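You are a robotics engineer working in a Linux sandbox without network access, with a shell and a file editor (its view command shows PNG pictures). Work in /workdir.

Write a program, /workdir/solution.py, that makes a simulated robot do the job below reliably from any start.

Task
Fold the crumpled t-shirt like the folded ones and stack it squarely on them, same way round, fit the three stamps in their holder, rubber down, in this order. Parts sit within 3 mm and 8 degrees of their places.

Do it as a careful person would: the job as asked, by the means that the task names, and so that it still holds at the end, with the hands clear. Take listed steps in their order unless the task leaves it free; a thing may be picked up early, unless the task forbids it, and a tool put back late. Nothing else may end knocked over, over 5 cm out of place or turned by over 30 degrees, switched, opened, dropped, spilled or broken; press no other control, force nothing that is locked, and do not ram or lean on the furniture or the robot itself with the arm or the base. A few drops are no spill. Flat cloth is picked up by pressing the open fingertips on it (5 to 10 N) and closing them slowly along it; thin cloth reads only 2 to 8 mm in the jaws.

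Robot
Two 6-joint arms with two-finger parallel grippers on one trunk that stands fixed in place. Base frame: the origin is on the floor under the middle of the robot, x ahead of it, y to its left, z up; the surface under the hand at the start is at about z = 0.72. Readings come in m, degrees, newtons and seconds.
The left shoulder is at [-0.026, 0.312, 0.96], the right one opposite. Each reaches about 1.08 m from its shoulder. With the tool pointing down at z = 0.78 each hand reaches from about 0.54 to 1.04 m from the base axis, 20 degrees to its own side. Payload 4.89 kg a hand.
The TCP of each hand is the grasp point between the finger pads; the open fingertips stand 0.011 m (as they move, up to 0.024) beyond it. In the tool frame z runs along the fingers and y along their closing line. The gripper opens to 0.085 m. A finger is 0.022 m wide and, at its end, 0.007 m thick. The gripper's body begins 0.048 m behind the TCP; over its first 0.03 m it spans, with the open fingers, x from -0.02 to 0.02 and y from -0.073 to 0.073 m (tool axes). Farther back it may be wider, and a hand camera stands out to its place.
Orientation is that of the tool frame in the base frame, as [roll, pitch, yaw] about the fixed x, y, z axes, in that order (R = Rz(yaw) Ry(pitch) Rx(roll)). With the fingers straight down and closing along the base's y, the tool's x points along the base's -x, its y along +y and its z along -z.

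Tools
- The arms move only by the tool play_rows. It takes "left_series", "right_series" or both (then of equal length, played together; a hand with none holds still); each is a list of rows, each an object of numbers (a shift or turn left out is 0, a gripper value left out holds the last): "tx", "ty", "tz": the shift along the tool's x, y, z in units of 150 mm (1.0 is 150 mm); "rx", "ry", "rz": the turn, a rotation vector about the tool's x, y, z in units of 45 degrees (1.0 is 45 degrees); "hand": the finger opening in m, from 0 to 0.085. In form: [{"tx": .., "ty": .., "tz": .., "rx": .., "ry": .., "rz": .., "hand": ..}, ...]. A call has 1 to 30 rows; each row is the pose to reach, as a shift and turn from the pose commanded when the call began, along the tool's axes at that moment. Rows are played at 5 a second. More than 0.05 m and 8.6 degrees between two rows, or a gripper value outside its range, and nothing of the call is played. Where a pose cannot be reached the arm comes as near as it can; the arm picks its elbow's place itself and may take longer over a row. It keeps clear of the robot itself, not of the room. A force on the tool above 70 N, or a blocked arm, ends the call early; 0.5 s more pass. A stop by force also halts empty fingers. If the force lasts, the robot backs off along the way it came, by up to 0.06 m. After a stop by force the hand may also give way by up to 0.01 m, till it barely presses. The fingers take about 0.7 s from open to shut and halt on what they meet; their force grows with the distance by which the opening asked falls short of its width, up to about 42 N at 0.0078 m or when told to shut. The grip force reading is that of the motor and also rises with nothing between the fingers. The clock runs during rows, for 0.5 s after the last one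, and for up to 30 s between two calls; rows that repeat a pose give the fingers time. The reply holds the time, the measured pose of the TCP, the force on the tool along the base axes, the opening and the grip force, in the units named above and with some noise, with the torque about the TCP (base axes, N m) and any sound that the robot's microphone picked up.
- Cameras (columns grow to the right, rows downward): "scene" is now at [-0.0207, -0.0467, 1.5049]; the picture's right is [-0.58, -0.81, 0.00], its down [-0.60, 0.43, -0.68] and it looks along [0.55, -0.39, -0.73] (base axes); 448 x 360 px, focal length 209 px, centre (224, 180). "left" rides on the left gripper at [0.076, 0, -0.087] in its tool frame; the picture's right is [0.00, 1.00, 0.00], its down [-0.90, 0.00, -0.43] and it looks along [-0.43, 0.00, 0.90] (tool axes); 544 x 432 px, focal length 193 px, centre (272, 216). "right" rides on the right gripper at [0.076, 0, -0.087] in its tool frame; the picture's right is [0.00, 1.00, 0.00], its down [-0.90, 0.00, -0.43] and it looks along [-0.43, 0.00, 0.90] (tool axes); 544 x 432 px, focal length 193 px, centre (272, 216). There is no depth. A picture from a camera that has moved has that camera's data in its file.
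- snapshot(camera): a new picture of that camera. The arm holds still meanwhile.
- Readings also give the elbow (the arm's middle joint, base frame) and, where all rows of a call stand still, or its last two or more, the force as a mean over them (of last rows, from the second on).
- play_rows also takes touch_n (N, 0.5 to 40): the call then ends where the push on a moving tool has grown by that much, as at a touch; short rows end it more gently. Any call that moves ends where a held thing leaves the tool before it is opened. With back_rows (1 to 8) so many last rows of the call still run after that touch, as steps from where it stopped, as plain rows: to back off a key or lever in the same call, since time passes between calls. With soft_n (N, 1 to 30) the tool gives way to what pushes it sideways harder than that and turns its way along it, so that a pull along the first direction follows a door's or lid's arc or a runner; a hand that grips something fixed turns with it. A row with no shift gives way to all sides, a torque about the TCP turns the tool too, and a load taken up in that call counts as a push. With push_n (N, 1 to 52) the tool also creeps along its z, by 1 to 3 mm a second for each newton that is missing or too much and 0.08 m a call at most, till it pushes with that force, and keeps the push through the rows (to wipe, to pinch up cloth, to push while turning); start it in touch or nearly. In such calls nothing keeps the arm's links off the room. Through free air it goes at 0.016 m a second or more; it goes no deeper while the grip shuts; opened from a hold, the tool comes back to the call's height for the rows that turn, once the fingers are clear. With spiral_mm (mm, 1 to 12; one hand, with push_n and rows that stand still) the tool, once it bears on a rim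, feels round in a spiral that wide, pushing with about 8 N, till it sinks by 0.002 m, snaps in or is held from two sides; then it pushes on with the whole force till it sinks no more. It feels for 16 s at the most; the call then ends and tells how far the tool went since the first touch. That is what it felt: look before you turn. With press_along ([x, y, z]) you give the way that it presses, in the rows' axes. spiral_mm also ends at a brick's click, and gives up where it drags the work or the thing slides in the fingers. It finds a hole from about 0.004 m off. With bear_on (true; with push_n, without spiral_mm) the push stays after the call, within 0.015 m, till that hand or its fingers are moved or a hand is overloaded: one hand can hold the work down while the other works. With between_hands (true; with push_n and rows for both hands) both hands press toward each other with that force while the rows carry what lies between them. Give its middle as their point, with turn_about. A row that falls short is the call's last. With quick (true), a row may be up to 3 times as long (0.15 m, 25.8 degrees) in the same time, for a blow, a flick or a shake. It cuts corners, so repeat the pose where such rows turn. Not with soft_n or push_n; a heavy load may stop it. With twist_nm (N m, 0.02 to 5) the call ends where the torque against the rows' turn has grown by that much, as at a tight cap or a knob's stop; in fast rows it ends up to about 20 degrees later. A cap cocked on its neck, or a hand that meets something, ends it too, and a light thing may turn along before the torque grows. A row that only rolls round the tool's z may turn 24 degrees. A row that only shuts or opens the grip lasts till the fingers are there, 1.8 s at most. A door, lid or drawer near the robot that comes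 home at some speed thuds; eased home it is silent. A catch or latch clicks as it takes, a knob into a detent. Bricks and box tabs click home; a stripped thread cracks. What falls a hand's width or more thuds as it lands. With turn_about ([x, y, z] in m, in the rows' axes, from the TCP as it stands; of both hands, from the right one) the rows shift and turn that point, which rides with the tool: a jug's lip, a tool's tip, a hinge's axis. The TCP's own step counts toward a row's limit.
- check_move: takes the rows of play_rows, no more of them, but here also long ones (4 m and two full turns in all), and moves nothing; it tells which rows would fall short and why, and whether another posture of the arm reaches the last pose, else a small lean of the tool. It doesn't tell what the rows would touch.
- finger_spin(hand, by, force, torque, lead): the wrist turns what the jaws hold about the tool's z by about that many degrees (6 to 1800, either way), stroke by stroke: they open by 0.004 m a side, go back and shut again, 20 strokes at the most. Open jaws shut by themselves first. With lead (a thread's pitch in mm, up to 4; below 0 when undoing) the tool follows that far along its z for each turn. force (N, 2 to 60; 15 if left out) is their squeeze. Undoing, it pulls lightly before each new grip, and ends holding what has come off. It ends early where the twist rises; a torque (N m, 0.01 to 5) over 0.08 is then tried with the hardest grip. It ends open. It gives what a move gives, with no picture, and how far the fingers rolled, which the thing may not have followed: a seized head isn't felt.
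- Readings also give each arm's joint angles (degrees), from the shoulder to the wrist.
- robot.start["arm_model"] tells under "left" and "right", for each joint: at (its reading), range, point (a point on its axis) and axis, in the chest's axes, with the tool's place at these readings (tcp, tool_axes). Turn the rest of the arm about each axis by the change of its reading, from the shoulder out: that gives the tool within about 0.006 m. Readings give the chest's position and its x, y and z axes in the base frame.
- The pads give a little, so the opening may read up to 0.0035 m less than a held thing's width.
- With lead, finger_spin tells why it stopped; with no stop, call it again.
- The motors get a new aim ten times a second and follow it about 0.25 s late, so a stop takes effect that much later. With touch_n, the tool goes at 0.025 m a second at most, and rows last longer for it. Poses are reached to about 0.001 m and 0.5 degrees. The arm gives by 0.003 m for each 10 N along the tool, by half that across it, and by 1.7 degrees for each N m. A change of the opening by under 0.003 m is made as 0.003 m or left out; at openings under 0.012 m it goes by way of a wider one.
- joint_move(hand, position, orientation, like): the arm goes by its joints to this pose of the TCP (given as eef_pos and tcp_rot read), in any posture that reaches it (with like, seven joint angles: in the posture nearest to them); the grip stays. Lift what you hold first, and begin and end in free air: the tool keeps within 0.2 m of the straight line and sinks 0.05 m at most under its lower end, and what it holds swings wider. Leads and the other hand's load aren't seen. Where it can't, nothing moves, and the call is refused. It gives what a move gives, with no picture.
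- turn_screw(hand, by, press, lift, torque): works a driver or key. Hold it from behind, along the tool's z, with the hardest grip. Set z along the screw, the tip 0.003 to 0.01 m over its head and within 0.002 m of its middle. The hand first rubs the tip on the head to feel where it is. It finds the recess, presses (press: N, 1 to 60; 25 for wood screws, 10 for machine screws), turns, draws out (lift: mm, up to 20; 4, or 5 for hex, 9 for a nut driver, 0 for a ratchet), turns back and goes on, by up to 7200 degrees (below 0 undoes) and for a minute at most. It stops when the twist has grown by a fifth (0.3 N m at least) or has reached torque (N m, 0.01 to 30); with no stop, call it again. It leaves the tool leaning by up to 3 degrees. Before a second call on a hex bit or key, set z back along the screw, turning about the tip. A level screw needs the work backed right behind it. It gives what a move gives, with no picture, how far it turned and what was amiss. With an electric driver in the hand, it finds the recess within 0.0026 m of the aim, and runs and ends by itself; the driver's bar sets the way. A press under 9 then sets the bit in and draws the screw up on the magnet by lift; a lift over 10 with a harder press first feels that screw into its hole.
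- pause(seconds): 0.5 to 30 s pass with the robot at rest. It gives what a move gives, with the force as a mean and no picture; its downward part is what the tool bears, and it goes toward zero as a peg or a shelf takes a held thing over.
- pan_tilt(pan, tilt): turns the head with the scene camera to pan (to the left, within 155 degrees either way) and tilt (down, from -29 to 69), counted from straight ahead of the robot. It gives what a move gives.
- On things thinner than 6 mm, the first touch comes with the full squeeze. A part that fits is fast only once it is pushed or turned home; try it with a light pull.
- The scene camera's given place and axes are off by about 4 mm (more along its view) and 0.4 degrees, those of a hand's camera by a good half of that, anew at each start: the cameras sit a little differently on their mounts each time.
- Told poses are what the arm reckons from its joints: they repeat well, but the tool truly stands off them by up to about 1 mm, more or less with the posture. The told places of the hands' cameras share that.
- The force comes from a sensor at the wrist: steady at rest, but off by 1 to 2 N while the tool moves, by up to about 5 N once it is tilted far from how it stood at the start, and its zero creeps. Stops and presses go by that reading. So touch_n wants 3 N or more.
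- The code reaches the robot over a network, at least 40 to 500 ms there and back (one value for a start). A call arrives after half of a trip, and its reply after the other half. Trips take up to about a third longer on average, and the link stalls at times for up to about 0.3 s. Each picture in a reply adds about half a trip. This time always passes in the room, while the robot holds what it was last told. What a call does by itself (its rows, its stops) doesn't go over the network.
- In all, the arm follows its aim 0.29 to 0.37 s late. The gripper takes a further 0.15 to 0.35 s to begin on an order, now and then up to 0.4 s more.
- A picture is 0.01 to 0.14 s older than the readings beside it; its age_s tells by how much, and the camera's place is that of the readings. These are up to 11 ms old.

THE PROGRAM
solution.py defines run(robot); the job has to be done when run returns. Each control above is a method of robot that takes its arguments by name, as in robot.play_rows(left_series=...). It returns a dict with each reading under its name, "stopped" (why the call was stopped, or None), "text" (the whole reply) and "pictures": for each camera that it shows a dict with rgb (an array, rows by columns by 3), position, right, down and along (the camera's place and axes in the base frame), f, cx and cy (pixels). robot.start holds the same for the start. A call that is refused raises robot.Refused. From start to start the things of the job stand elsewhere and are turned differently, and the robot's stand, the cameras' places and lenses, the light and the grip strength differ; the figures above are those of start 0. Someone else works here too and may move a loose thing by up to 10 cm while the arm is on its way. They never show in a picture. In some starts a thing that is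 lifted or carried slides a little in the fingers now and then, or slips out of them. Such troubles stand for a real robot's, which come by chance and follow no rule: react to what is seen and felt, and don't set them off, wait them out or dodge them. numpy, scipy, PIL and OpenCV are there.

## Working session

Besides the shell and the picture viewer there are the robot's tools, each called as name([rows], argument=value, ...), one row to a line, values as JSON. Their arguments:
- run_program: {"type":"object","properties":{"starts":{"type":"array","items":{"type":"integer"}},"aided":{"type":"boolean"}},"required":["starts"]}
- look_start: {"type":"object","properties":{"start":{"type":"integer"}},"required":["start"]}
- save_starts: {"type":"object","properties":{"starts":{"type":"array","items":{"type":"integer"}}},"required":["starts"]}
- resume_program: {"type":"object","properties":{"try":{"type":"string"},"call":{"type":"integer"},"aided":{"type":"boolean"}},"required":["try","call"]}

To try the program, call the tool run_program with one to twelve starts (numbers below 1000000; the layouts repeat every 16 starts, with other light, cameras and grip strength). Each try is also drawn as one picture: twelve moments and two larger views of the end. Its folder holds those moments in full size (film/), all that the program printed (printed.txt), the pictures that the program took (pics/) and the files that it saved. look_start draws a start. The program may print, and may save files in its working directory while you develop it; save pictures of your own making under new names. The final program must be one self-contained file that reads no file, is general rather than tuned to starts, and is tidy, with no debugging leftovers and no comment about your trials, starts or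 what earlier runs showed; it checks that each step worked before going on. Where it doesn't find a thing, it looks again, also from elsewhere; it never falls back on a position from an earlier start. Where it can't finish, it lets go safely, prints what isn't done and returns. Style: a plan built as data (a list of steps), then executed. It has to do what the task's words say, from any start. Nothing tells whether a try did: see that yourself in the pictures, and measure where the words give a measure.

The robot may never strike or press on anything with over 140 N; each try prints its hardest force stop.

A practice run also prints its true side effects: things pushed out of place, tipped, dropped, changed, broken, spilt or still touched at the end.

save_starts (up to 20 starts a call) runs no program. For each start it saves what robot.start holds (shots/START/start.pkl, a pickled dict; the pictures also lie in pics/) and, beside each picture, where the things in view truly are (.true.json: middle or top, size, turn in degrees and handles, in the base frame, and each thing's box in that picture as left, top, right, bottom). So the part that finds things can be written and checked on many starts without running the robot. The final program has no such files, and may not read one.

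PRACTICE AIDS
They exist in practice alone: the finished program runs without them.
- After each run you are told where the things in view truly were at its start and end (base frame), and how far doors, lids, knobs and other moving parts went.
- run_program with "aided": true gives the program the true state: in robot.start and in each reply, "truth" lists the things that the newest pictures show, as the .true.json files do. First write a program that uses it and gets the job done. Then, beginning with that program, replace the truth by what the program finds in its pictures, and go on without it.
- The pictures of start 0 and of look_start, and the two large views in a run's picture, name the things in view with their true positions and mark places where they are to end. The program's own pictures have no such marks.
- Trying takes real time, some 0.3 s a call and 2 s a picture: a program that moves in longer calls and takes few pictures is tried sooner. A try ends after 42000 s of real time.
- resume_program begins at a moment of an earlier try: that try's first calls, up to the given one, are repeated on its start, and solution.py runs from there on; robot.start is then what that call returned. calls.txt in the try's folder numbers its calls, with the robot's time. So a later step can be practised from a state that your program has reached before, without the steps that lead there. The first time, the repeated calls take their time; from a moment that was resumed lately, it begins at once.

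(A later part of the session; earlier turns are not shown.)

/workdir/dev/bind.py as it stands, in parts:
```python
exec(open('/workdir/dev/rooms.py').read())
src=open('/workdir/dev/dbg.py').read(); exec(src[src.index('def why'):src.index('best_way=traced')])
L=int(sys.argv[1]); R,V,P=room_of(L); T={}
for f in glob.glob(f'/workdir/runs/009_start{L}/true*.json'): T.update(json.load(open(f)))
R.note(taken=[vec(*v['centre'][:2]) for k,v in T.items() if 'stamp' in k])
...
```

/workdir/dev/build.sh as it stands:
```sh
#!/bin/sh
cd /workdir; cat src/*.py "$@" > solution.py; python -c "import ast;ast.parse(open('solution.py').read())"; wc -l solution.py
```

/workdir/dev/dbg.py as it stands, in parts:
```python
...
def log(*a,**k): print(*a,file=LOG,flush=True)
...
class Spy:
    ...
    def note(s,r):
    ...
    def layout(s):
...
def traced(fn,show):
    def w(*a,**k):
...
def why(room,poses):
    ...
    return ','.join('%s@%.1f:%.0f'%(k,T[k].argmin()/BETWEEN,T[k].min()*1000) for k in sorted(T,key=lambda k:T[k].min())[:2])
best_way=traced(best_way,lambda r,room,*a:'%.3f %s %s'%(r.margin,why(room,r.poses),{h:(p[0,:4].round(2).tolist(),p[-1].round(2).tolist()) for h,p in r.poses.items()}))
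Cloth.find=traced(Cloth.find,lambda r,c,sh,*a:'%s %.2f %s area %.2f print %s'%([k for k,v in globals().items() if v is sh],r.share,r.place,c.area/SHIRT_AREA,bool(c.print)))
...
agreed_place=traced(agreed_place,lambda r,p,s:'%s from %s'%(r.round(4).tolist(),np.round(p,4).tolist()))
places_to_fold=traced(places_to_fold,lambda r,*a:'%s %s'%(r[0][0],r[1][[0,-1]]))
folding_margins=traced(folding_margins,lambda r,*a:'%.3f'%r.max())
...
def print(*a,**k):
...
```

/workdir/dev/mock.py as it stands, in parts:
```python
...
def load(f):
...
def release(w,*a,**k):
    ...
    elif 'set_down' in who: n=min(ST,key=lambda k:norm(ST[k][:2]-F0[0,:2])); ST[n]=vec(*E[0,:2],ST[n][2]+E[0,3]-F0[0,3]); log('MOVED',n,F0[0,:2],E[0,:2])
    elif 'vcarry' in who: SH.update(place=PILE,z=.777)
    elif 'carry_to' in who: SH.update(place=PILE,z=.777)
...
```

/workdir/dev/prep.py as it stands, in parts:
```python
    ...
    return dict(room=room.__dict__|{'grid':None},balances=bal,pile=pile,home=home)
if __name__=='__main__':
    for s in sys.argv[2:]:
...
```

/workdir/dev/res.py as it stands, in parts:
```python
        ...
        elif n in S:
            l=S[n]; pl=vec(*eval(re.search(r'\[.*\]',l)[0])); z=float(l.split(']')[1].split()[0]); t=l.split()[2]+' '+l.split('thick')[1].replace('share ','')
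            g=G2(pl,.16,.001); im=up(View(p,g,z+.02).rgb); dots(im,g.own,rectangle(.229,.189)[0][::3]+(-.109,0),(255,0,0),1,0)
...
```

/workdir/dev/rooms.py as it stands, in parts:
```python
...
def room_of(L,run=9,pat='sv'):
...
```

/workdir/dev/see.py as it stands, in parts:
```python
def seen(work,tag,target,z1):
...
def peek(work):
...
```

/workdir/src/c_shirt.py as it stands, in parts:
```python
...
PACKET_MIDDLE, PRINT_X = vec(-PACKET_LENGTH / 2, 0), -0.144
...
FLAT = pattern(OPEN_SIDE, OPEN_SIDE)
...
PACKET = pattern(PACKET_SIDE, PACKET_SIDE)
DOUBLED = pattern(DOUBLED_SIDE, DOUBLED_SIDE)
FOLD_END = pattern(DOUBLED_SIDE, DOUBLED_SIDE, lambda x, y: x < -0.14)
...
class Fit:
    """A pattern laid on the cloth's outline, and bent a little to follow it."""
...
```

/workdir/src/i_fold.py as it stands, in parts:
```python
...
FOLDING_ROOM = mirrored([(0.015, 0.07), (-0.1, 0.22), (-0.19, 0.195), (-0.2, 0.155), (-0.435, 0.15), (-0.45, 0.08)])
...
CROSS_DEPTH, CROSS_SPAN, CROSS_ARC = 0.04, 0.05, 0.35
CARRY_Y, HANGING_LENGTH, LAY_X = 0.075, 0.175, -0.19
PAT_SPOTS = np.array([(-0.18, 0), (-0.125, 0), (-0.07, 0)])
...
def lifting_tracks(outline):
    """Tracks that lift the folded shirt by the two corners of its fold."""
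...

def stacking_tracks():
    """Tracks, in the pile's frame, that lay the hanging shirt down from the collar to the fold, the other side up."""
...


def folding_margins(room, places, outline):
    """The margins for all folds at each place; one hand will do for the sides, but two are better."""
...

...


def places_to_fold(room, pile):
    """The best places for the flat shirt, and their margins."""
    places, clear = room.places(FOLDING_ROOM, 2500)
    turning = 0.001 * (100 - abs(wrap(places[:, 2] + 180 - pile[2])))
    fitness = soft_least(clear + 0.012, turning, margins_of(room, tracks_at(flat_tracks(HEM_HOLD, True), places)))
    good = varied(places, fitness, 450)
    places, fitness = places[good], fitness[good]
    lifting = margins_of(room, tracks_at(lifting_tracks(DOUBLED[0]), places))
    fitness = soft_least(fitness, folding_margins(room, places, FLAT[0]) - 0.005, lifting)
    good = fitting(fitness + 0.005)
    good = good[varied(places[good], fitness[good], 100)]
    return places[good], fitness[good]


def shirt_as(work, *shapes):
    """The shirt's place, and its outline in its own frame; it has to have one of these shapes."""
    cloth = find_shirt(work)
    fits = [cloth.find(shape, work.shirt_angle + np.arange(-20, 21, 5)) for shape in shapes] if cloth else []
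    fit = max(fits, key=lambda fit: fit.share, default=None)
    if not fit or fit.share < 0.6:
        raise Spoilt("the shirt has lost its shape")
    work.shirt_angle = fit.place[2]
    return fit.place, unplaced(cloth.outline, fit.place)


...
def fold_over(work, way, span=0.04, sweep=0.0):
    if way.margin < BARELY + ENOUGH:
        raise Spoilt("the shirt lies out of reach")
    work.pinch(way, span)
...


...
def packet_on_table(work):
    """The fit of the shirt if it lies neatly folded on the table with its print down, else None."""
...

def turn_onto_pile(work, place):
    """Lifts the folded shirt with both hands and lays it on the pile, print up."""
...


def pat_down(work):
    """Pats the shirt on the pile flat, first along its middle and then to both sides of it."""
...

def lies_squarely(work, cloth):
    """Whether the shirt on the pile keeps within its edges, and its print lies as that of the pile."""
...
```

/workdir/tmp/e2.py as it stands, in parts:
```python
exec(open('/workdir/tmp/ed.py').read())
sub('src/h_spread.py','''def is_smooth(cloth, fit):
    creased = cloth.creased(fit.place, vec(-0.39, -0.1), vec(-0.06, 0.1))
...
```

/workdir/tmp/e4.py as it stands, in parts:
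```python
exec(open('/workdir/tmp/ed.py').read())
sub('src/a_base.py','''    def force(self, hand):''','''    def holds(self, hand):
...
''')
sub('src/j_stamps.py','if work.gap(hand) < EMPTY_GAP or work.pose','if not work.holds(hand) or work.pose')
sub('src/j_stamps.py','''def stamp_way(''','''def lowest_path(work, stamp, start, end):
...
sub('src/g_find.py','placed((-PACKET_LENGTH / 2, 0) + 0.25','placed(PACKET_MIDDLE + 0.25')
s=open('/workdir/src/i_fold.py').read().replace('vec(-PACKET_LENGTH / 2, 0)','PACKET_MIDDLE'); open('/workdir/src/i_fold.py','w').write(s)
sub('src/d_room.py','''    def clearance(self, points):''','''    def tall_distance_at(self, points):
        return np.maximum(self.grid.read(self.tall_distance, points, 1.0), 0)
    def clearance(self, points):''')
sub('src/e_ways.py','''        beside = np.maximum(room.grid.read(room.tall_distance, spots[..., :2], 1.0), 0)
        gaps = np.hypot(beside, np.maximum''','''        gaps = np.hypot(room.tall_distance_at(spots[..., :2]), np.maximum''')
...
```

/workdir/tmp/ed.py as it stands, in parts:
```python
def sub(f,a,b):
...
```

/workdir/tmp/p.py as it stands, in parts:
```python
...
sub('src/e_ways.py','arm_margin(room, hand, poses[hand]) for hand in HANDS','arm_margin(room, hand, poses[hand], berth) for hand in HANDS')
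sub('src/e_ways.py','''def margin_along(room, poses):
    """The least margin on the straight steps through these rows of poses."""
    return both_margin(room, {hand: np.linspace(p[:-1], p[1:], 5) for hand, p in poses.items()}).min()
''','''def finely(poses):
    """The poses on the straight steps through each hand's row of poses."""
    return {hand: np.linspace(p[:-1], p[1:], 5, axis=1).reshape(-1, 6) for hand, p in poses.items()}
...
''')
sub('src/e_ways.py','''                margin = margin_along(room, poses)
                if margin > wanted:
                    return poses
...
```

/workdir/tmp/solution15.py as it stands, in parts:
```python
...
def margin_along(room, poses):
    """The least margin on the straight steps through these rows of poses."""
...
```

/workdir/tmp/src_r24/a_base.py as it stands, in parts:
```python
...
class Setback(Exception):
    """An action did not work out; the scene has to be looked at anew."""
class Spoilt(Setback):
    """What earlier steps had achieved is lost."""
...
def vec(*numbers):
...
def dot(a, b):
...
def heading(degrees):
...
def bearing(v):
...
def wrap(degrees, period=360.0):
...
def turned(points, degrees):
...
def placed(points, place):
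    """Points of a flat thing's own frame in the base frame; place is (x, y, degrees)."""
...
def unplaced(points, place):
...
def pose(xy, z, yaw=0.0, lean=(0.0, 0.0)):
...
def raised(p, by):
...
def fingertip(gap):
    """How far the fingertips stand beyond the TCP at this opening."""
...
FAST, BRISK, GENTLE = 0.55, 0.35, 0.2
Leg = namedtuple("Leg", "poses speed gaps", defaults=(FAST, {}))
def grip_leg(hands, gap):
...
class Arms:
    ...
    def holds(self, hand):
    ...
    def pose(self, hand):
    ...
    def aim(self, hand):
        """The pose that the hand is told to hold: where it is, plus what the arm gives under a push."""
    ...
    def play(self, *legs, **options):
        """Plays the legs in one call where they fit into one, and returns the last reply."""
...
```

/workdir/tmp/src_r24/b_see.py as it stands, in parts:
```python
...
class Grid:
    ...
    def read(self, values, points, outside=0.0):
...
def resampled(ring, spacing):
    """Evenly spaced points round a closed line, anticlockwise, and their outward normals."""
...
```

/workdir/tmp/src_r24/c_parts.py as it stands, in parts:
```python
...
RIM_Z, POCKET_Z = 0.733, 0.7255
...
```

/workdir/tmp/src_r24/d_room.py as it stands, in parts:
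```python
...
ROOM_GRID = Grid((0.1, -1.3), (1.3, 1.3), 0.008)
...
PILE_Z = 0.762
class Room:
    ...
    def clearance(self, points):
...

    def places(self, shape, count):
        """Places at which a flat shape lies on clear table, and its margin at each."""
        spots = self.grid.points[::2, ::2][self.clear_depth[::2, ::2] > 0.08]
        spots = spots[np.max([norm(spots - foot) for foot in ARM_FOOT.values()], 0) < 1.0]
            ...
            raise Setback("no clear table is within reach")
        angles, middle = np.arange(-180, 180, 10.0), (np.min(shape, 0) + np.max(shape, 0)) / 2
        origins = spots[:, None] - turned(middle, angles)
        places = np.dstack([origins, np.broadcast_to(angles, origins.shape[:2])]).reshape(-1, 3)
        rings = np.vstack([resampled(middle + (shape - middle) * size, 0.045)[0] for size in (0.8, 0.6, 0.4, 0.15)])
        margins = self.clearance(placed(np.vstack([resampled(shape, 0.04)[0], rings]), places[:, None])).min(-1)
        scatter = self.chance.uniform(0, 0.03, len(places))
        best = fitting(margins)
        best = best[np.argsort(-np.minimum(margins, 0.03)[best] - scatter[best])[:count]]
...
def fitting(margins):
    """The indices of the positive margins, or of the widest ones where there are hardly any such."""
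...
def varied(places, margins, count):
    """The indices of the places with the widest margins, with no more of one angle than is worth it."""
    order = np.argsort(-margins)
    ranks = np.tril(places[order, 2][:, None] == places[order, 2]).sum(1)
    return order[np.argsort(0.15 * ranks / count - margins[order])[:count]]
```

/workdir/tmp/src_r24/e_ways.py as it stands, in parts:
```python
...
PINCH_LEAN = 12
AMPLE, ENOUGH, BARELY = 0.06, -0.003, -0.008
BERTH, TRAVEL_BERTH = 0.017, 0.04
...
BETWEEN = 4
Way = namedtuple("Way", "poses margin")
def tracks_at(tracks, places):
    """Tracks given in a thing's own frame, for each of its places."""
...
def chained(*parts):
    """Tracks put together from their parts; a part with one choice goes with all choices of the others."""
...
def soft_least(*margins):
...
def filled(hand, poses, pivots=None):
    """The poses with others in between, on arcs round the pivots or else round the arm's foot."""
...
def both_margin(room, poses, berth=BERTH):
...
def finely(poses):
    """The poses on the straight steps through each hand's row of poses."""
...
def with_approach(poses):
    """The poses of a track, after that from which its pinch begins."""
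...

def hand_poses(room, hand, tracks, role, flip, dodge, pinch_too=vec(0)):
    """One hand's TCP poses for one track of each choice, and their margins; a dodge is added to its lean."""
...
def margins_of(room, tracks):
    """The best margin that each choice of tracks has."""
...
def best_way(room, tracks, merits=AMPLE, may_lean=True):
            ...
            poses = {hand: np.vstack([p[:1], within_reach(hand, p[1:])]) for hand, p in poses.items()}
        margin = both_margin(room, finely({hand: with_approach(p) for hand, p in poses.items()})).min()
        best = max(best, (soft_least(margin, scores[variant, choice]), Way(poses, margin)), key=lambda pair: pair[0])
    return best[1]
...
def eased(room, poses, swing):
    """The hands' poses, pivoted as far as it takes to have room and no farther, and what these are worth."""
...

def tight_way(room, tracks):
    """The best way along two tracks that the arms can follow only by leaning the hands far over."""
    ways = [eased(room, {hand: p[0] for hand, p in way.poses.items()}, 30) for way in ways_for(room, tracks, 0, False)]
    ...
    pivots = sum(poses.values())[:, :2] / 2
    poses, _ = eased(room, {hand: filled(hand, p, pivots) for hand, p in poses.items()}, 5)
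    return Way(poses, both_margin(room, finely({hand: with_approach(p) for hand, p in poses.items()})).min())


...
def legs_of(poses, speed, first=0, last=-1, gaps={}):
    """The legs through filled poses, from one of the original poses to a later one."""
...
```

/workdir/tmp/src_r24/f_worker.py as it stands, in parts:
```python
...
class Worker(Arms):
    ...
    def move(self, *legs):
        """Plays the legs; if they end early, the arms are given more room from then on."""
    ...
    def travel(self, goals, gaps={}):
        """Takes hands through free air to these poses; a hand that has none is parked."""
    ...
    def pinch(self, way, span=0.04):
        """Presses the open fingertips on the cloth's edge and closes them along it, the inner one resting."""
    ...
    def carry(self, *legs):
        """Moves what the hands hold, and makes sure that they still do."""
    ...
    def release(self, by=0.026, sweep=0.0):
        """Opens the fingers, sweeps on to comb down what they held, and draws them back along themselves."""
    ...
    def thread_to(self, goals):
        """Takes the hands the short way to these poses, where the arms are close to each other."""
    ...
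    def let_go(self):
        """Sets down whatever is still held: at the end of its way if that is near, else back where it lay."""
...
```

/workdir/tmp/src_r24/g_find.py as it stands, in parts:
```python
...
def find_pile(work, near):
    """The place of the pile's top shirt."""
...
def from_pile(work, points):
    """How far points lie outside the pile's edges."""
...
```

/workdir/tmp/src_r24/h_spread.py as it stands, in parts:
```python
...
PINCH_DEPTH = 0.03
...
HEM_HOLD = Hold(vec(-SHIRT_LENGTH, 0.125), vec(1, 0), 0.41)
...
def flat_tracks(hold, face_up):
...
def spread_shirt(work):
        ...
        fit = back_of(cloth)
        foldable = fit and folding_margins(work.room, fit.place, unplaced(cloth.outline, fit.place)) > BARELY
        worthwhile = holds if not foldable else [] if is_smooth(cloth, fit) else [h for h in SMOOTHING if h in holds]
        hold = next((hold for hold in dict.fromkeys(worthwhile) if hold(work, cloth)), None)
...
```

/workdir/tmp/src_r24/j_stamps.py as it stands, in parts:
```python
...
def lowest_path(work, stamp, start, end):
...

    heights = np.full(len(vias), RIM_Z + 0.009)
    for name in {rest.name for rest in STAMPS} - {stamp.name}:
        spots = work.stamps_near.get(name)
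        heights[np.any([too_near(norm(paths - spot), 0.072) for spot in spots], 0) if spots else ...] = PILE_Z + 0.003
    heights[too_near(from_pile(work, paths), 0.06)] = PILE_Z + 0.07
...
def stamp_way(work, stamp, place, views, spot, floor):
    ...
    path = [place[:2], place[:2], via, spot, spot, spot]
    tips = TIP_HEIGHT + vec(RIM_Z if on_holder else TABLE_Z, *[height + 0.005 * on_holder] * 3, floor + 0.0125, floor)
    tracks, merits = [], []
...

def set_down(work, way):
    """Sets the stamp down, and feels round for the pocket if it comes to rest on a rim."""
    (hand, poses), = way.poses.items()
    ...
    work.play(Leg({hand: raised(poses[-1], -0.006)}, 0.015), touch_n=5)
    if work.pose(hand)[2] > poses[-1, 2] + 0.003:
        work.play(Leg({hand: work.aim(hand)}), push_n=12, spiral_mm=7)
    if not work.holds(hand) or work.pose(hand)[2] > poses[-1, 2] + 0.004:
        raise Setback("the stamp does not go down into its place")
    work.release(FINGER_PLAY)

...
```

```bash
cd /workdir; python - <<'E'
exec(open('/workdir/tmp/ed.py').read())
# ---- room: margins of a shape at given places
sub('src/d_room.py','''    def places(self, shape, count):
        """Places at which a flat shape lies on clear table, and its margin at each."""
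''','''    def margins(self, shape, places):
        """How far a flat shape keeps within clear table at each place."""
        middle = (np.min(shape, 0) + np.max(shape, 0)) / 2
        rings = [resampled(middle + (shape - middle) * size, 0.04)[0] for size in (1.0, 0.8, 0.6, 0.4, 0.15)]
        return self.clearance(placed(np.vstack(rings), places[:, None])).min(-1)

    def places(self, shape, count, angles=np.arange(-180, 180, 10.0)):
        """Places at which a flat shape lies on clear table, and its margin at each."""
''')
sub('src/d_room.py','''        angles, middle = np.arange(-180, 180, 10.0), (np.min(shape, 0) + np.max(shape, 0)) / 2
        origins = spots[:, None] - turned(middle, angles)
        places = np.dstack([origins, np.broadcast_to(angles, origins.shape[:2])]).reshape(-1, 3)
        rings = np.vstack([resampled(middle + (shape - middle) * size, 0.045)[0] for size in (0.8, 0.6, 0.4, 0.15)])
        margins = self.clearance(placed(np.vstack([resampled(shape, 0.04)[0], rings]), places[:, None])).min(-1)
        scatter = self.chance.uniform(0, 0.03, len(places))
''','''        origins = spots[:, None] - turned((np.min(shape, 0) + np.max(shape, 0)) / 2, angles)
        places = np.dstack([origins, np.broadcast_to(angles, origins.shape[:2])]).reshape(-1, 3)
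        margins, scatter = self.margins(shape, places), self.chance.uniform(0, 0.03, len(places))
''')
sub('src/d_room.py','''    ranks = np.tril(places[order, 2][:, None] == places[order, 2]).sum(1)
''','''    ranks = np.tril(abs(places[order, 2][:, None] - places[order, 2]) < 5).sum(1)
''')
s=open('src/i_fold.py').read()
a=s.index('def places_to_fold'); b=s.index('def shirt_as')
s=s[:a]+'''def places_to_fold(room, pile):
    """The best places for the flat shirt, and their margins; the best of a first choice are tried a little displaced."""
    def laying(places):
        turning = 0.001 * (100 - abs(wrap(places[:, 2] + 180 - pile[2])))
        arms = margins_of(room, tracks_at(flat_tracks(HEM_HOLD, True), places))
        return soft_least(room.margins(FOLDING_ROOM, places) + 0.012, turning, arms)

    def all_steps(places):
        lifting = margins_of(room, tracks_at(lifting_tracks(DOUBLED[0]), places))
        return soft_least(laying(places), folding_margins(room, places, FLAT[0]) - 0.005, lifting)

    places, _ = room.places(FOLDING_ROOM, 2000, pile[2] + np.arange(80, 281, 10))
    places = places[varied(places, laying(places), 330)]
    fitness = all_steps(places)
    for _ in range(2):
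        near = places[varied(places, fitness, 12)].repeat(8, 0) + room.chance.normal(0, (0.012, 0.016, 3), (96, 3))
        places, fitness = np.vstack([places, near]), np.append(fitness, all_steps(near))
    good = fitting(fitness + 0.005)
    good = good[varied(places[good], fitness[good], 100)]
    return places[good], fitness[good]


'''+s[b:]
a=s.index('def stacking_tracks'); b=s.index('def folding_margins')
s=s[:a]+'''def stacking_tracks(drag, short):
    """Tracks, in the pile's frame, that lay the hanging shirt down from the collar to the fold, the other side up."""
    return [lay_track(vec(LAY_X + short, y), 90, vec(-1, 0), HANGING_LENGTH, 20, 0.022, drag - short, PILE_Z)
            for y in (-CARRY_Y, CARRY_Y)]


'''+s[b:]
a=s.index('def turn_onto_pile'); b=s.index('def pat_down')
s=s[:a]+'''def with_twist_allowed_for(poses, pile):
    """A hand that leans sideways wrings its corner shorter; it is held lower, and stops sooner, by as much."""
    stations, sideways = np.arange(len(poses)) / BETWEEN, dot(poses[:, 4:], heading(poses[:, 3]))
    shorter = TWIST_LEVER * abs(np.sin(np.radians(sideways[2 * BETWEEN:].mean() - sideways[0, 0])))
    lower, sooner = np.interp(stations, (1, 2, 3, 5), (0, 1, 1, 0)), np.interp(stations, (3, 5), (0, 1))
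    return poses + shorter * pose(np.outer(sooner, heading(pile[2])), -lower)


def stacking_way(work, lift):
    """The way onto the pile; where room is tight, the shirt is drawn less far along it."""
    ways = []
    for drag, short in ((0.02, 0), (0, 0), (0, 0.01), (-0.02, 0)):
        poses = leaning_poses(work.room, chained(lift, tracks_at(stacking_tracks(drag, short), work.pile)))
        poses, _ = eased(work.room, {hand: with_twist_allowed_for(p, work.pile) for hand, p in poses.items()}, 5)
        ways.append(Way(poses, margin_along(work.room, poses)))
        if ways[-1].margin > 0.005 * work.setbacks:
            break
    return max(ways, key=lambda way: way.margin)


def turn_onto_pile(work, place):
    """Lifts the folded shirt with both hands and lays it on the pile, print up."""
    cloth, work.pile = work.cloth, find_pile(work, placed(PACKET_MIDDLE, work.pile))
    place = Fit(cloth, FOLD_END, place).place
    way = stacking_way(work, tracks_at(lifting_tracks(unplaced(cloth.outline, place)), place))
    if way.margin < HARDLY:
        raise Spoilt("the folded shirt lies out of reach")
    work.pinch(way, CROSS_SPAN)
    work.carry(*legs_of(way.poses, GENTLE, 0, 1), *legs_of(way.poses, 0.3, 1, 2))
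    work.carry(*legs_of(way.poses, 0.15, 2))
    work.release(sweep=0.04)
    work.thread_to({hand: p[2 * BETWEEN] for hand, p in way.poses.items()})


'''+s[b:]
open('src/i_fold.py','w').write(s)
sub('src/i_fold.py','CARRY_Y, HANGING_LENGTH, LAY_X = 0.075, 0.175, -0.19','CARRY_Y, HANGING_LENGTH, LAY_X, TWIST_LEVER = 0.075, 0.187, -0.202, 0.032')
sub('src/i_fold.py','    if way.margin < BARELY + ENOUGH:\n','    if way.margin < HARDLY:\n')
sub('src/e_ways.py','AMPLE, ENOUGH, BARELY = 0.06, -0.003, -0.008','AMPLE, ENOUGH, BARELY, HARDLY = 0.06, -0.003, -0.008, -0.015')
sub('src/e_ways.py','''def hand_poses(''','''def margin_along(room, poses):
    return both_margin(room, finely({hand: with_approach(p) for hand, p in poses.items()})).min()


def hand_poses(''')
sub('src/e_ways.py','''        margin = both_margin(room, finely({hand: with_approach(p) for hand, p in poses.items()})).min()
''','''        margin = margin_along(room, poses)
''')
sub('src/e_ways.py','''def tight_way(room, tracks):
    """The best way along two tracks that the arms can follow only by leaning the hands far over."""''','''def leaning_poses(room, tracks):
    """The best poses, filled in, along two tracks that the arms may follow only by leaning the hands far over."""''')
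sub('src/e_ways.py','''    poses, _ = eased(room, {hand: filled(hand, p, pivots) for hand, p in poses.items()}, 5)
    return Way(poses, both_margin(room, finely({hand: with_approach(p) for hand, p in poses.items()})).min())
''','''    return {hand: filled(hand, p, pivots) for hand, p in poses.items()}
''')
sub('src/h_spread.py','''        foldable = fit and folding_margins(work.room, fit.place, unplaced(cloth.outline, fit.place)) > BARELY
''','''        wanted = BARELY if holds.count(by_hem) > 1 else BARELY + ENOUGH
        foldable = fit and folding_margins(work.room, fit.place, unplaced(cloth.outline, fit.place)) > wanted
''')
# ---- stamps
sub('src/j_stamps.py','heights = np.full(len(vias), RIM_Z + 0.009)','heights = np.full(len(vias), RIM_Z + 0.013)')
sub('src/j_stamps.py','= PILE_Z + 0.003','= PILE_Z + 0.005')
sub('src/j_stamps.py','floor + 0.0125, floor)','floor + 0.017, floor)')
sub('src/j_stamps.py','''def set_down(work, way):
    """Sets the stamp down, and feels round for the pocket if it comes to rest on a rim."""''','''def set_down(work, way, in_pocket):
    """Sets the stamp down, and feels round for the pocket if it seems to rest on a rim."""''')
sub('src/j_stamps.py','''    if work.pose(hand)[2] > poses[-1, 2] + 0.003:
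        work.play(Leg({hand: work.aim(hand)}), push_n=12, spiral_mm=7)
    if not work.holds(hand) or work.pose(hand)[2] > poses[-1, 2] + 0.004:
        raise Setback("the stamp does not go down into its place")
''','''    if in_pocket and work.pose(hand)[2] > poses[-1, 2] + 0.003:
        work.play(Leg({hand: work.aim(hand)}), push_n=12, spiral_mm=7)
    if not work.holds(hand):
        raise Setback("the stamp slipped out of the fingers")
''')
sub('src/j_stamps.py','    set_down(work, way)\n','    set_down(work, way, floor == POCKET_Z)\n')
E
cat dev/mockall.sh; cat dev/e15.py | head -60
```

```text
cd /workdir; printf '%s\n' ${@:-0 1 3 4 5 6 8 9 10 11 13 14} | xargs -P2 -I{} sh -c 'timeout 400 python dev/mock.py {} > tmp/mock{}.out 2>&1'
for L in ${@:-0 1 3 4 5 6 8 9 10 11 13 14}; do echo "== $L $(grep best_way tmp/mock$L/log.txt | head -16| awk '{printf "%s:%s ",substr($2,1,5),$4*1000}') $(grep -c WARN tmp/mock$L/log.txt)W $(grep -o ' t [0-9.]*' tmp/mock$L/log.txt | tail -1)"; grep -E 'PRINT|Error' tmp/mock$L/log.txt | grep -v 'All steps' | uniq | head -3 | cut -c1-150; done

CAP=112
def seen(work,tag,target,z1):
    c=Cloth(work.look(placed(PACKET_MIDDLE,target),0.3,z1+.02,0.19,0.0015)); sh=SPY.true['blue t-shirt']; f=c.packet() or Fit(c,PACKET,target)
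    o=unplaced(c.outline,target); log('SEEN',SPY.n,tag,target.round(4).tolist(),z1,'x %.3f %.3f y %.3f %.3f'%(o[:,0].min(),o[:,0].max(),o[:,1].min(),o[:,1].max()),'thick %.0f'%((sh['top_z']-z1)*1000),'share %.2f'%(f.share if f else 0))
    log('   corners',unplaced(np.array(sh['corners']+[sh['neck']])[:,:2],target).round(3).tolist(),{k:v for k,v in sh.items() if k not in('own_corners','corners')},SPY.true.get('folded blue t-shirt'))
    return c,f
def turn_over(work,cloth,place,z,goal,goal_z,v):
    way=best_way(work.room,turning_tracks(unplaced(cloth.outline,place),place,z,goal,goal_z))
    if way.margin<BARELY-.01: raise Spoilt("the folded shirt lies out of reach")
    (hand,poses),=way.poses.items(); work.cloth=cloth; work.pinch(way,CARRY_SPAN)
    work.carry(*legs_of(way.poses,GENTLE,0,1),*legs_of(way.poses,.3,1,2))
    slack=[poses[-1]+pose(turned(vec(-.035,y),goal[2]),-.002) for y in ((.008,-.008,0) if v=='saw' else ())]
    work.carry(*legs_of(way.poses,.15,2),*(Leg({hand:p},.15) for b in slack for p in (b,poses[-1]))); work.snapshot(hand)
    work.release(sweep=.06)
def stack_shirt(work):
    packet=packet_on_table(work)
    if not packet: raise Spoilt("the shirt has come unfolded")
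    home=packet.place; cloth=work.cloth; seen(work,'folded',home,TABLE_Z)
    work.pile=find_pile(work,placed(PACKET_MIDDLE,work.pile)); V=['plain','saw'][::1 if LAYOUT%2 else -1]
    try:
      for k in range(2):
        turn_over(work,cloth,packet.place,TABLE_Z,work.pile,PILE_Z,V[k]); seen(work,V[k],work.pile,PILE_Z)
        pat_down(work); cloth,f=seen(work,'pats',work.pile,PILE_Z)
        if not cloth.print: log('NOT PACKET'); break
        log('SQUARE',lies_squarely(work,cloth),from_pile(work,cloth.outline).max(),unplaced(cloth.print.middle,work.pile),wrap(bearing(cloth.print.collarwards)-work.pile[2]))
        if k: break
        turn_over(work,cloth,f.place,PILE_Z,home,TABLE_Z,'plain'); cloth,packet=seen(work,'back',home,TABLE_Z)
    except Setback as e: log('PRINT',e); work.let_go()
def setup(spy):
    global LAYOUT; LAYOUT=spy.layout()
PLAN=[s._replace(action=stack_shirt) if s.name.startswith('stack') else s for s in PLAN]
PLAN=PLAN[:7]+PLAN[-1:]
```

```bash
cd /workdir; cat > dev/e19.py <<'E'

CAP=125
def nudge_slide(work,place,goal):
    z=PILE_Z+fingertip(.08)-fingertip(0); a,b=(tracks_at([[pose((-.085,0),z+.02,90)]],p)[0,0,0] for p in (place,goal))
    way=best_way(work.room,np.array([[[raised(a,.05),a,b,raised(b,.05)]]]),may_lean=False)
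    if way.margin<BARELY: log('NO ROOM'); return
    (hand,p),=way.poses.items(); p=p[::BETWEEN]
    work.travel({hand:p[0]},{hand:.08}); work.move(Leg({hand:raised(p[1],-.005)},.08))
    here=work.aim(hand); work.play(*[grip_leg([hand],.08)]*4,Leg({hand:here+p[2]-p[1]},.03),push_n=3)
    work.move(Leg({hand:p[3]},.1))
def nudge_pinch(work,cloth,place,goal):
    side=np.sign(unplaced(goal[:2],place)[1]); own=pinch_pose(vec(-.06,side*.088),vec(0,-side),PINCH_DEPTH,PILE_Z+.004)
    a,b=(tracks_at([[own]],p)[0,0,0] for p in (place,goal)); out=pose(.002*side*heading(goal[2]+90),0)
    way=best_way(work.room,np.array([[[a,raised(a,.014),raised(b,.016)-out,raised(b,.016)]]]))
    if way.margin<BARELY: log('NO ROOM'); return
    work.cloth=cloth; work.pinch(way,.05); work.move(*legs_of(way.poses,.06)); work.release(sweep=.035)
def stack_shirt(work):
    packet=packet_on_table(work)
    if not packet: raise Spoilt("the shirt has come unfolded")
    turn_onto_pile(work,packet.place); P=work.pile; cloth,f=seen(work,'laid',P,PILE_Z); peek(work)
    try:
      for k,how in enumerate(['slide','pinch'][::1 if LAYOUT%2 else -1]):
        if not cloth.print: log('NOT PACKET'); break
        err=unplaced(f.place[:2],P); log('SQUARE',lies_squarely(work,cloth),from_pile(work,cloth.outline).max(),err,wrap(f.place[2]-P[2]))
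        U=placed(vec(-.2,0),f.place); ang=bearing(P[:2]-U)
        if abs(err[1])<.008 and k==0: ang+=3.5*np.sign(err[1])
        goal=vec(*(U+.2*heading(ang)),ang); log('NUDGE',how,unplaced(goal[:2],f.place),wrap(ang-f.place[2]))
        nudge_slide(work,f.place,goal) if how=='slide' else nudge_pinch(work,cloth,f.place,goal)
        cloth,f=seen(work,how,P,PILE_Z)
      pat_down(work); seen(work,'pats',P,PILE_Z); peek(work)
    except Setback as e: log('PRINT',e); work.let_go()
def setup(spy):
    global LAYOUT; LAYOUT=spy.layout()
PLAN=[s._replace(action=stack_shirt) if s.name.startswith('stack') else s for s in PLAN]
E
python - <<'E'
exec(open('/workdir/tmp/ed.py').read())
sub('dev/dbg.py',"places_to_fold=traced(","stacking_way=traced(stacking_way,lambda r,w,*a:'%.3f %s %s'%(r.margin,why(w.room,r.poses),{h:p[::4].round(2).tolist() for h,p in r.poses.items()}))\nplaces_to_fold=traced(")
sub('dev/see.py',"'share %.2f'%(f.share if f else 0))","'share %.2f'%(f.share if f else 0),'fit',unplaced(f.place[:2],target),round(wrap(f.place[2]-target[2]),1),SPY.true['folded blue t-shirt']['centre'],SPY.true['folded blue t-shirt']['yaw'])")
sub('dev/res.py',"t=l.split()[2]+' '+l.split('thick')[1].replace('share ','')","t=l.split()[2]+' '+l.split('thick')[1].split('fit')[0].replace('share ','')")
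sub('dev/mock.py',"    elif 'vcarry' in who","    elif 'nudge' in who: pass\n    elif 'vcarry' in who")
sub('dev/mockall.sh',"timeout 400","timeout 560")
E
sh dev/build.sh dev/dbg.py dev/see.py dev/e19.py; time NOISE=1 SEED=3 sh dev/mockall.sh 9 10; grep -h "stacking_way\|places_to_fold \[\|NUDGE\|NO ROOM\|WARN\|Error" tmp/mock9/log.txt tmp/mock10/log.txt | cut -c1-700
```

```text
2126 solution.py
== 9 stamp:82 draw_:69 broad:25 lay_f:19 first:-13 first:18 first:27 first:19 first:11 draw_:80 broad:10 lay_f:21 first:19 first:-7 first:-25 first:2  22W  t 397.8
PRINT stack the shirt on the pile: the folded shirt lies out of reach
IndexError: index -17 is out of bounds for axis 0 with size 13
== 10 stamp:45 draw_:64 broad:32 lay_f:17 first:20 first:3 first:25 draw_:52 broad:39 lay_f:20 first:26 first:-9 first:-23 first:-2 first:21 first:22  7W  t 707.4
PRINT stack the shirt on the pile: the folded shirt lies out of reach
PRINT Not done: stack the shirt on the pile
  # survey places_to_fold [  0.288   0.004 224.703] [-0.009 -0.019] cpu 32.4
  # make_room places_to_fold [  0.235   0.167 202.85 ] [-0.005 -0.015] cpu 43.7
  # make_room places_to_fold [  0.228   0.159 201.996] [-0.005 -0.013] cpu 50.1
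  # turn_onto_pile stacking_way -0.021 rfar@2.0:1,apart@2.0:1 {'right': [[0.41, 0.15, 0.75, -66.22, -3.99, 1.61], [0.32, 0.11, 1.01, -65.88, 0.14, 0.16], [0.4, 0.61, 0.97, -90.14, 19.73, 66.46], [0.38, 0.61, 0.92, -88.08, 13.52, 66.73], [0.36, 0.61, 0.87, -94.0, 4.4, 66.43], [0.34, 0.61, 0.82, -88.03, -0.63, 61.45], [0.27, 0.61, 0.8, -71.47, -15.29, 60.0]], 'left': [[0.35, 0.3, 0.75, -66.47, -2.01, -2.87], [0.26, 0.26, 1.01, -66.69, 1.52, -4.67], [0.41, 0.77, 1.0, -88.99, -11.51, 26.41], [0.39, 0.77, 0.95, -89.02, -12.04, 31.01], [0.35, 0.77, 0.89, -89.91, -5.26, 11.83], [0.32, 0.77, 0.83, -90.68, -8.02, 18.73], [0.26, 0.77, 0.8, -89.22, -25.0, 23.79]]} cpu 13.4
WARN margin right 17 [ 0.313  0.435  1.065 18.615  6.562 16.121] -0.016032922916912683 -0.016032922916912683
WARN margin right 18 [ 0.313  0.435  0.997 18.615  5.599 12.864] -0.016121076991946252 -0.016121076991946252
WARN margin right 19 [ 0.313  0.435  0.928 18.615  4.636  9.607] -0.014532118821016675 -0.014532118821016675
WARN margin right 20 [ 0.313  0.435  0.86  18.614  3.674  6.349] -0.010592948154974795 -0.010592948154974795
  # turn_onto_pile stacking_way -0.014 rfar@2.0:-14,apart@3.2:-2 {'right': [[0.41, 0.17, 0.75, 108.34, -2.85, -0.94], [0.31, 0.14, 1.01, 108.34, 0.0, 0.0], [0.44, 0.61, 0.97, 91.9, 22.37, 65.77], [0.42, 0.61, 0.92, 91.47, 20.48, 63.78], [0.38, 0.61, 0.87, 93.78, 14.38, 63.29], [0.34, 0.61, 0.82, 90.91, 1.78, 61.17], [0.27, 0.61, 0.8, 94.02, -17.17, 54.08]], 'left': [[0.36, 0.32, 0.75, -71.66, -2.85, -0.94], [0.27, 0.28, 1.01, -71.66, 0.0, 0.0], [0.44, 0.78, 1.01, -88.57, -0.39, -0.74], [0.42, 0.78, 0.96, -88.85, 0.25, -0.0], [0.38, 0.77, 0.89, -87.83, -19.01, 16.07], [0.32, 0.77, 0.83, -83.61, -25.11, 12.36], [0.25, 0.76, 0.8, -90.14, -21.41, 29.85]]} cpu 14.7
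WARN margin left 10 [  0.323   0.442   1.011 -77.102  -1.936   4.519] -0.01343710156742444 -0.01343710156742444
WARN margin right 17 [ 0.44   0.609  0.969 91.904 22.372 65.766] -0.014301754768499708 -0.014301754768499708
WARN right 17 [ 0.44   0.609  0.969 91.904 22.372 65.766] 0.8243017547684998 31.417774705645513
WARN margin right 0 [ 0.434  0.609  0.954 91.773 21.805 65.109] -0.012091150096796954 -0.012091150096796954
WARN right 0 [ 0.434  0.609  0.954 91.773 21.805 65.109] 0.822091150096797 30.99671649042608
WARN margin right 1 [ 0.423  0.609  0.927 91.287 20.741 64.04 ] -0.008837511267905995 -0.008837511267905995
WARN right 1 [ 0.423  0.609  0.927 91.287 20.741 64.04 ] 0.818837511267906 30.00874387390803
WARN right 3 [ 0.427  0.606  0.96  93.062 20.049 66.036] 0.8168641714678955 32.38207564589044
WARN margin right 4 [ 0.44   0.609  0.969 91.904 22.455 65.768] -0.014271199377994925 -0.014271199377994925
WARN right 4 [ 0.44   0.609  0.969 91.904 22.455 65.768] 0.824271199377995 31.39595380313103
WARN margin right 0 [ 0.44   0.609  1.004 91.904 25.314 73.511] -0.01831243506629765 -0.01831243506629765
WARN right 0 [ 0.44   0.609  1.004 91.904 25.314 73.511] 0.8283124350662977 31.47713563699069
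WARN margin right 1 [ 0.443  0.605  1.07  91.652 27.605 79.707] -0.023394036898951698 -0.023394036898951698
WARN right 1 [ 0.443  0.605  1.07  91.652 27.605 79.707] 0.8333940368989518 31.550404331589142
WARN apart 21 -0.014832541120595656
WARN apart 22 -0.008976624403208698
NUDGE slide [-0.    -0.012] -3.33682758210216
WARN apart 0 -0.013165014954817748
WARN apart 1 -0.011198375593485
NUDGE pinch [-0.     0.001] 0.1631724178978402
IndexError: index -17 is out of bounds for axis 0 with size 13
  # survey places_to_fold [  0.226   0.169 197.059] [-0.002 -0.013] cpu 29.2
  # make_room places_to_fold [  0.245   0.157 202.351] [ 0.003 -0.009] cpu 42.3
  # make_room places_to_fold [  0.239   0.166 200.252] [ 0.002 -0.008] cpu 52.1
WARN margin right 17 [ 0.278  0.418  1.062 20.134 -3.909 12.542] -0.012497852925015089 -0.012497852925015089
WARN margin right 18 [ 0.278  0.418  0.994 20.134 -4.754  9.291] -0.012727427117112548 -0.012727427117112548
WARN margin right 19 [ 0.278  0.418  0.926 20.134 -5.598  6.041] -0.011315904802638659 -0.011315904802638659
  # turn_onto_pile stacking_way -0.031 lself@1.5:12,apart@0.0:12 {'right': [[0.42, 0.15, 0.75, -71.23, -3.81, 1.76], [0.33, 0.12, 1.01, -70.44, -0.85, 2.42], [0.39, 0.56, 0.98, -88.3, 11.0, 44.22], [0.38, 0.56, 0.94, -89.1, 3.9, 41.24], [0.34, 0.56, 0.88, -88.88, -16.64, 41.31], [0.29, 0.56, 0.83, -87.12, -30.31, 47.53], [0.23, 0.56, 0.8, -48.11, -43.53, 42.34]], 'left': [[0.37, 0.3, 0.75, -70.86, -2.22, -2.72], [0.27, 0.26, 1.01, -70.44, 0.75, -2.1], [0.39, 0.73, 1.01, -88.77, 0.65, 0.21], [0.37, 0.73, 0.96, -88.87, -1.37, -1.28], [0.32, 0.73, 0.9, -87.3, 0.97, 4.53], [0.26, 0.73, 0.84, -78.89, -0.95, 1.3], [0.2, 0.73, 0.81, -79.81, -18.65, -2.55]]} cpu 13.8
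  # turn_onto_pile stacking_way -0.023 rself@6.0:12,rfar@4.2:12 {'right': [[0.45, 0.15, 0.75, -65.13, -3.24, -0.17], [0.36, 0.11, 1.01, -64.59, -1.1, 2.32], [0.39, 0.56, 0.98, -88.26, 10.98, 44.23], [0.38, 0.56, 0.93, -88.78, 2.82, 41.64], [0.34, 0.56, 0.88, -89.84, -16.54, 41.3], [0.29, 0.56, 0.83, -88.66, -32.67, 44.01], [0.23, 0.56, 0.8, -49.23, -42.74, 42.53]], 'left': [[0.38, 0.29, 0.75, -64.5, -1.18, -4.5], [0.29, 0.25, 1.01, -64.59, 0.96, -2.02], [0.39, 0.73, 1.01, -88.73, 0.65, 0.21], [0.37, 0.73, 0.96, -89.05, 0.4, -0.11], [0.32, 0.73, 0.9, -85.87, 3.77, 7.61], [0.26, 0.73, 0.84, -79.04, -0.92, 1.31], [0.2, 0.73, 0.81, -79.12, -17.79, -2.64]]} cpu 14.5
WARN margin right 20 [ 0.303  0.394  1.023 27.817  1.261  9.91 ] -0.008997746763302693 -0.008997746763302693
WARN margin right 21 [ 0.303  0.394  0.956 27.817 -0.077  5.432] -0.009456529681826718 -0.009456529681826718
  # turn_onto_pile stacking_way -0.024 rfar@4.2:12,apart@0.0:12 {'right': [[0.44, 0.15, 0.75, -62.74, -3.24, -0.27], [0.35, 0.1, 1.01, -62.82, -1.17, 2.29], [0.39, 0.56, 0.98, -88.2, 10.93, 44.24], [0.38, 0.56, 0.93, -89.0, 3.83, 41.24], [0.34, 0.56, 0.88, -88.98, -16.55, 41.13], [0.29, 0.56, 0.83, -88.69, -33.32, 44.43], [0.23, 0.56, 0.8, -48.83, -43.14, 42.51]], 'left': [[0.37, 0.28, 0.75, -62.73, -1.12, -4.38], [0.28, 0.24, 1.01, -62.82, 0.91, -1.77], [0.39, 0.73, 1.01, -88.67, 0.64, 0.21], [0.37, 0.73, 0.96, -88.77, -1.37, -1.28], [0.32, 0.73, 0.9, -86.42, 1.14, 1.21], [0.26, 0.73, 0.84, -78.92, -0.98, 1.29], [0.2, 0.73, 0.81, -79.05, -17.69, -2.41]]} cpu 14.5
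WARN margin right 18 [ 0.324  0.447  1.024 15.993  7.136 17.82 ] -0.013005351594449564 -0.013005351594449564
WARN margin right 19 [ 0.324  0.447  0.957 15.993  5.687 13.067] -0.011350712975878412 -0.011350712975878412
  # turn_onto_pile stacking_way -0.030 rfar@6.0:12,rself@6.0:12 {'right': [[0.41, 0.18, 0.75, -74.12, -3.76, 2.25], [0.31, 0.15, 1.01, -73.84, -0.69, 2.88], [0.39, 0.56, 0.98, -89.24, 10.59, 44.14], [0.37, 0.56, 0.94, -89.62, 3.71, 41.16], [0.33, 0.56, 0.88, -88.77, -17.06, 41.48], [0.29, 0.56, 0.83, -87.37, -32.72, 44.81], [0.23, 0.56, 0.8, -47.8, -44.09, 42.43]], 'left': [[0.37, 0.33, 0.75, -74.16, -2.39, -2.57], [0.27, 0.3, 1.01, -74.29, 0.5, -1.9], [0.39, 0.73, 1.01, -88.99, 0.48, -0.87], [0.37, 0.73, 0.96, -89.48, -0.4, -1.25], [0.32, 0.73, 0.9, -87.85, 0.66, 4.87], [0.26, 0.73, 0.84, -80.33, -2.68, 1.05], [0.2, 0.73, 0.81, -79.21, -18.27, -2.8]]} cpu 14.8
real	6m46.102s
user	9m40.986s
sys	0m3.071s
```

```bash
cd /workdir; grep -B3 -A1 "WARN margin right 17 \[ 0.313" tmp/mock9/log.txt | cut -c1-260; cat > dev/stw.py <<'E'
exec(open('/workdir/dev/rooms.py').read())
src=open('/workdir/dev/dbg.py').read(); exec(src[src.index('def why'):src.index('best_way=traced')])
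def cached(L):
    f=f'/workdir/tmp/rp{L}.pkl'
    if not os.path.exists(f):
        R,V,P=room_of(L); T={}
        for g in glob.glob(f'/workdir/runs/009_start{L}/true*.json'): T.update(json.load(open(g)))
        R.note(taken=[vec(*v['centre'][:2]) for k,v in T.items() if 'stamp' in k])
        pickle.dump((R.__dict__|{'grid':None},P,places_to_fold(R,P)),open(f,'wb'))
    d,P,fp=pickle.load(open(f,'rb')); R=object.__new__(Room); R.__dict__=d|{'grid':ROOM_GRID}; return R,P,fp
class W: setbacks=0
if __name__=='__main__':
  for L in map(int,sys.argv[1:]):
    w=W(); w.room,w.pile,fp=cached(L); print('==',L,w.pile,fp[0][0],fp[1][0]); t=time.time()
    for k in range(int(os.environ.get('K',2))):
        pl=fp[0][k*3]+np.random.default_rng(k).normal(0,(.008,.008,2)); way=stacking_way(w,tracks_at(lifting_tracks(DOUBLED[0]),pl))
        F=finely(way.poses); m=both_margin(w.room,F); i=m.argmin()
        print('%.3f'%way.margin,'at %.2f'%(i/20),why(w.room,{h:p[i:i+1] for h,p in F.items()}),'%.0fs'%(time.time()-t))
        if os.environ.get('V'):
            for h,p in way.poses.items(): print(h); print(np.round(p[3:],2))
E
(python dev/stw.py 9 1 0 6 8 > tmp/o1 2>&1 & python dev/stw.py 10 13 4 11 14 > tmp/o2 2>&1; wait); cat tmp/o1 tmp/o2
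```

```text
  # first_with_room best_way -0.007 rself@0.0:9,apart@0.0:10 {'right': ([0.28, 0.42, 0.75, 18.61], [0.36, 0.2, 0.76, 18.61, -25.58, 28.43]), 'left': ([0.57, 0.43, 0.75, 18.61], [0.6, 0.36, 0.76, 18.61, -9.58, 28.43])} cpu 0.2
  # first_with_room best_way -0.025 apart@0.0:-11,rself@0.0:9 {'right': ([0.28, 0.42, 0.75, 198.61], [0.36, 0.2, 0.76, 198.61, -25.58, 28.43])} cpu 0.1
  # first_with_room best_way 0.002 rself@0.0:6,apart@0.0:19 {'right': ([0.32, 0.42, 0.75, 18.61], [0.38, 0.23, 0.76, 18.61, -9.58, 28.43]), 'left': ([0.57, 0.43, 0.75, 18.61], [0.6, 0.36, 0.76, 18.61, -9.58, 28.43])} cpu 0.3
WARN margin right 17 [ 0.313  0.435  1.065 18.615  6.562 16.121] -0.016032922916912683 -0.016032922916912683
WARN margin right 18 [ 0.313  0.435  0.997 18.615  5.599 12.864] -0.016121076991946252 -0.016121076991946252
== 9 [0.44   0.7049 1.    ] [  0.2249   0.1746 201.0798] -0.004485265746345934
-0.012 at 1.35 lself@0.0:-12,rself@0.0:35 15s
-0.005 at 1.90 apart@0.0:-5,rself@0.0:30 31s
== 1 [0.44   0.6049 1.    ] [  0.2545   0.1945 191.    ] 0.00836480253272519
0.008 at 1.35 lself@0.0:8,apart@0.0:39 3s
0.012 at 4.45 rfar@0.0:12,lroll@0.0:17 6s
== 0 [ 0.483  -0.1481  1.    ] [  0.2865   0.2105 191.    ] 0.009313592994569126
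0.013 at 5.95 rnear@0.0:13,apart@0.0:16 4s
0.013 at 5.95 rnear@0.0:13,apart@0.0:16 7s
== 6 [ 0.4257  0.2757 45.    ] [  0.4467  -0.0087 188.1235] 0.0027717070874385737
0.012 at 5.95 lself@0.0:12,apart@0.0:44 3s
0.012 at 5.95 lself@0.0:12,apart@0.0:44 7s
== 8 [0.4849 0.5656 3.    ] [  0.3222   0.0619 199.3671] 0.009928293693508344
0.012 at 5.95 lroll@0.0:12,rfar@0.0:20 4s
0.012 at 5.95 lroll@0.0:12,rfar@0.0:20 7s
== 10 [0.39   0.6549 1.    ] [  0.2298   0.1717 199.3266] 0.0016284160325804858
-0.033 at 1.35 lself@0.0:-33,rself@0.0:41 16s
-0.019 at 1.35 lself@0.0:-19,rself@0.0:36 32s
== 13 [0.44   0.7049 1.    ] [  0.2207   0.1825 200.3077] -0.006806891157316983
-0.014 at 1.35 lself@0.0:-14,rself@0.0:33 10s
-0.010 at 1.35 lself@0.0:-10,rself@0.0:33 23s
== 4 [ 0.4914 -0.1178  6.    ] [  0.3861   0.3322 162.1328] 0.00493223130216217
0.013 at 5.95 rnear@0.0:13,apart@0.0:17 3s
0.013 at 5.95 rnear@0.0:13,apart@0.0:17 6s
== 11 [0.487 0.557 0.   ] [  0.3196   0.0412 203.0521] 0.01027736197518833
0.012 at 5.95 lroll@0.0:12,apart@0.0:22 4s
0.012 at 5.95 lroll@0.0:12,apart@0.0:22 9s
== 14 [0.4367 0.5845 4.    ] [  0.2546   0.1762 193.5565] 0.008293201430143808
0.007 at 1.35 lself@0.0:7,apart@0.0:34 3s
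0.009 at 1.35 lself@0.0:9,apart@0.0:34 7s
```

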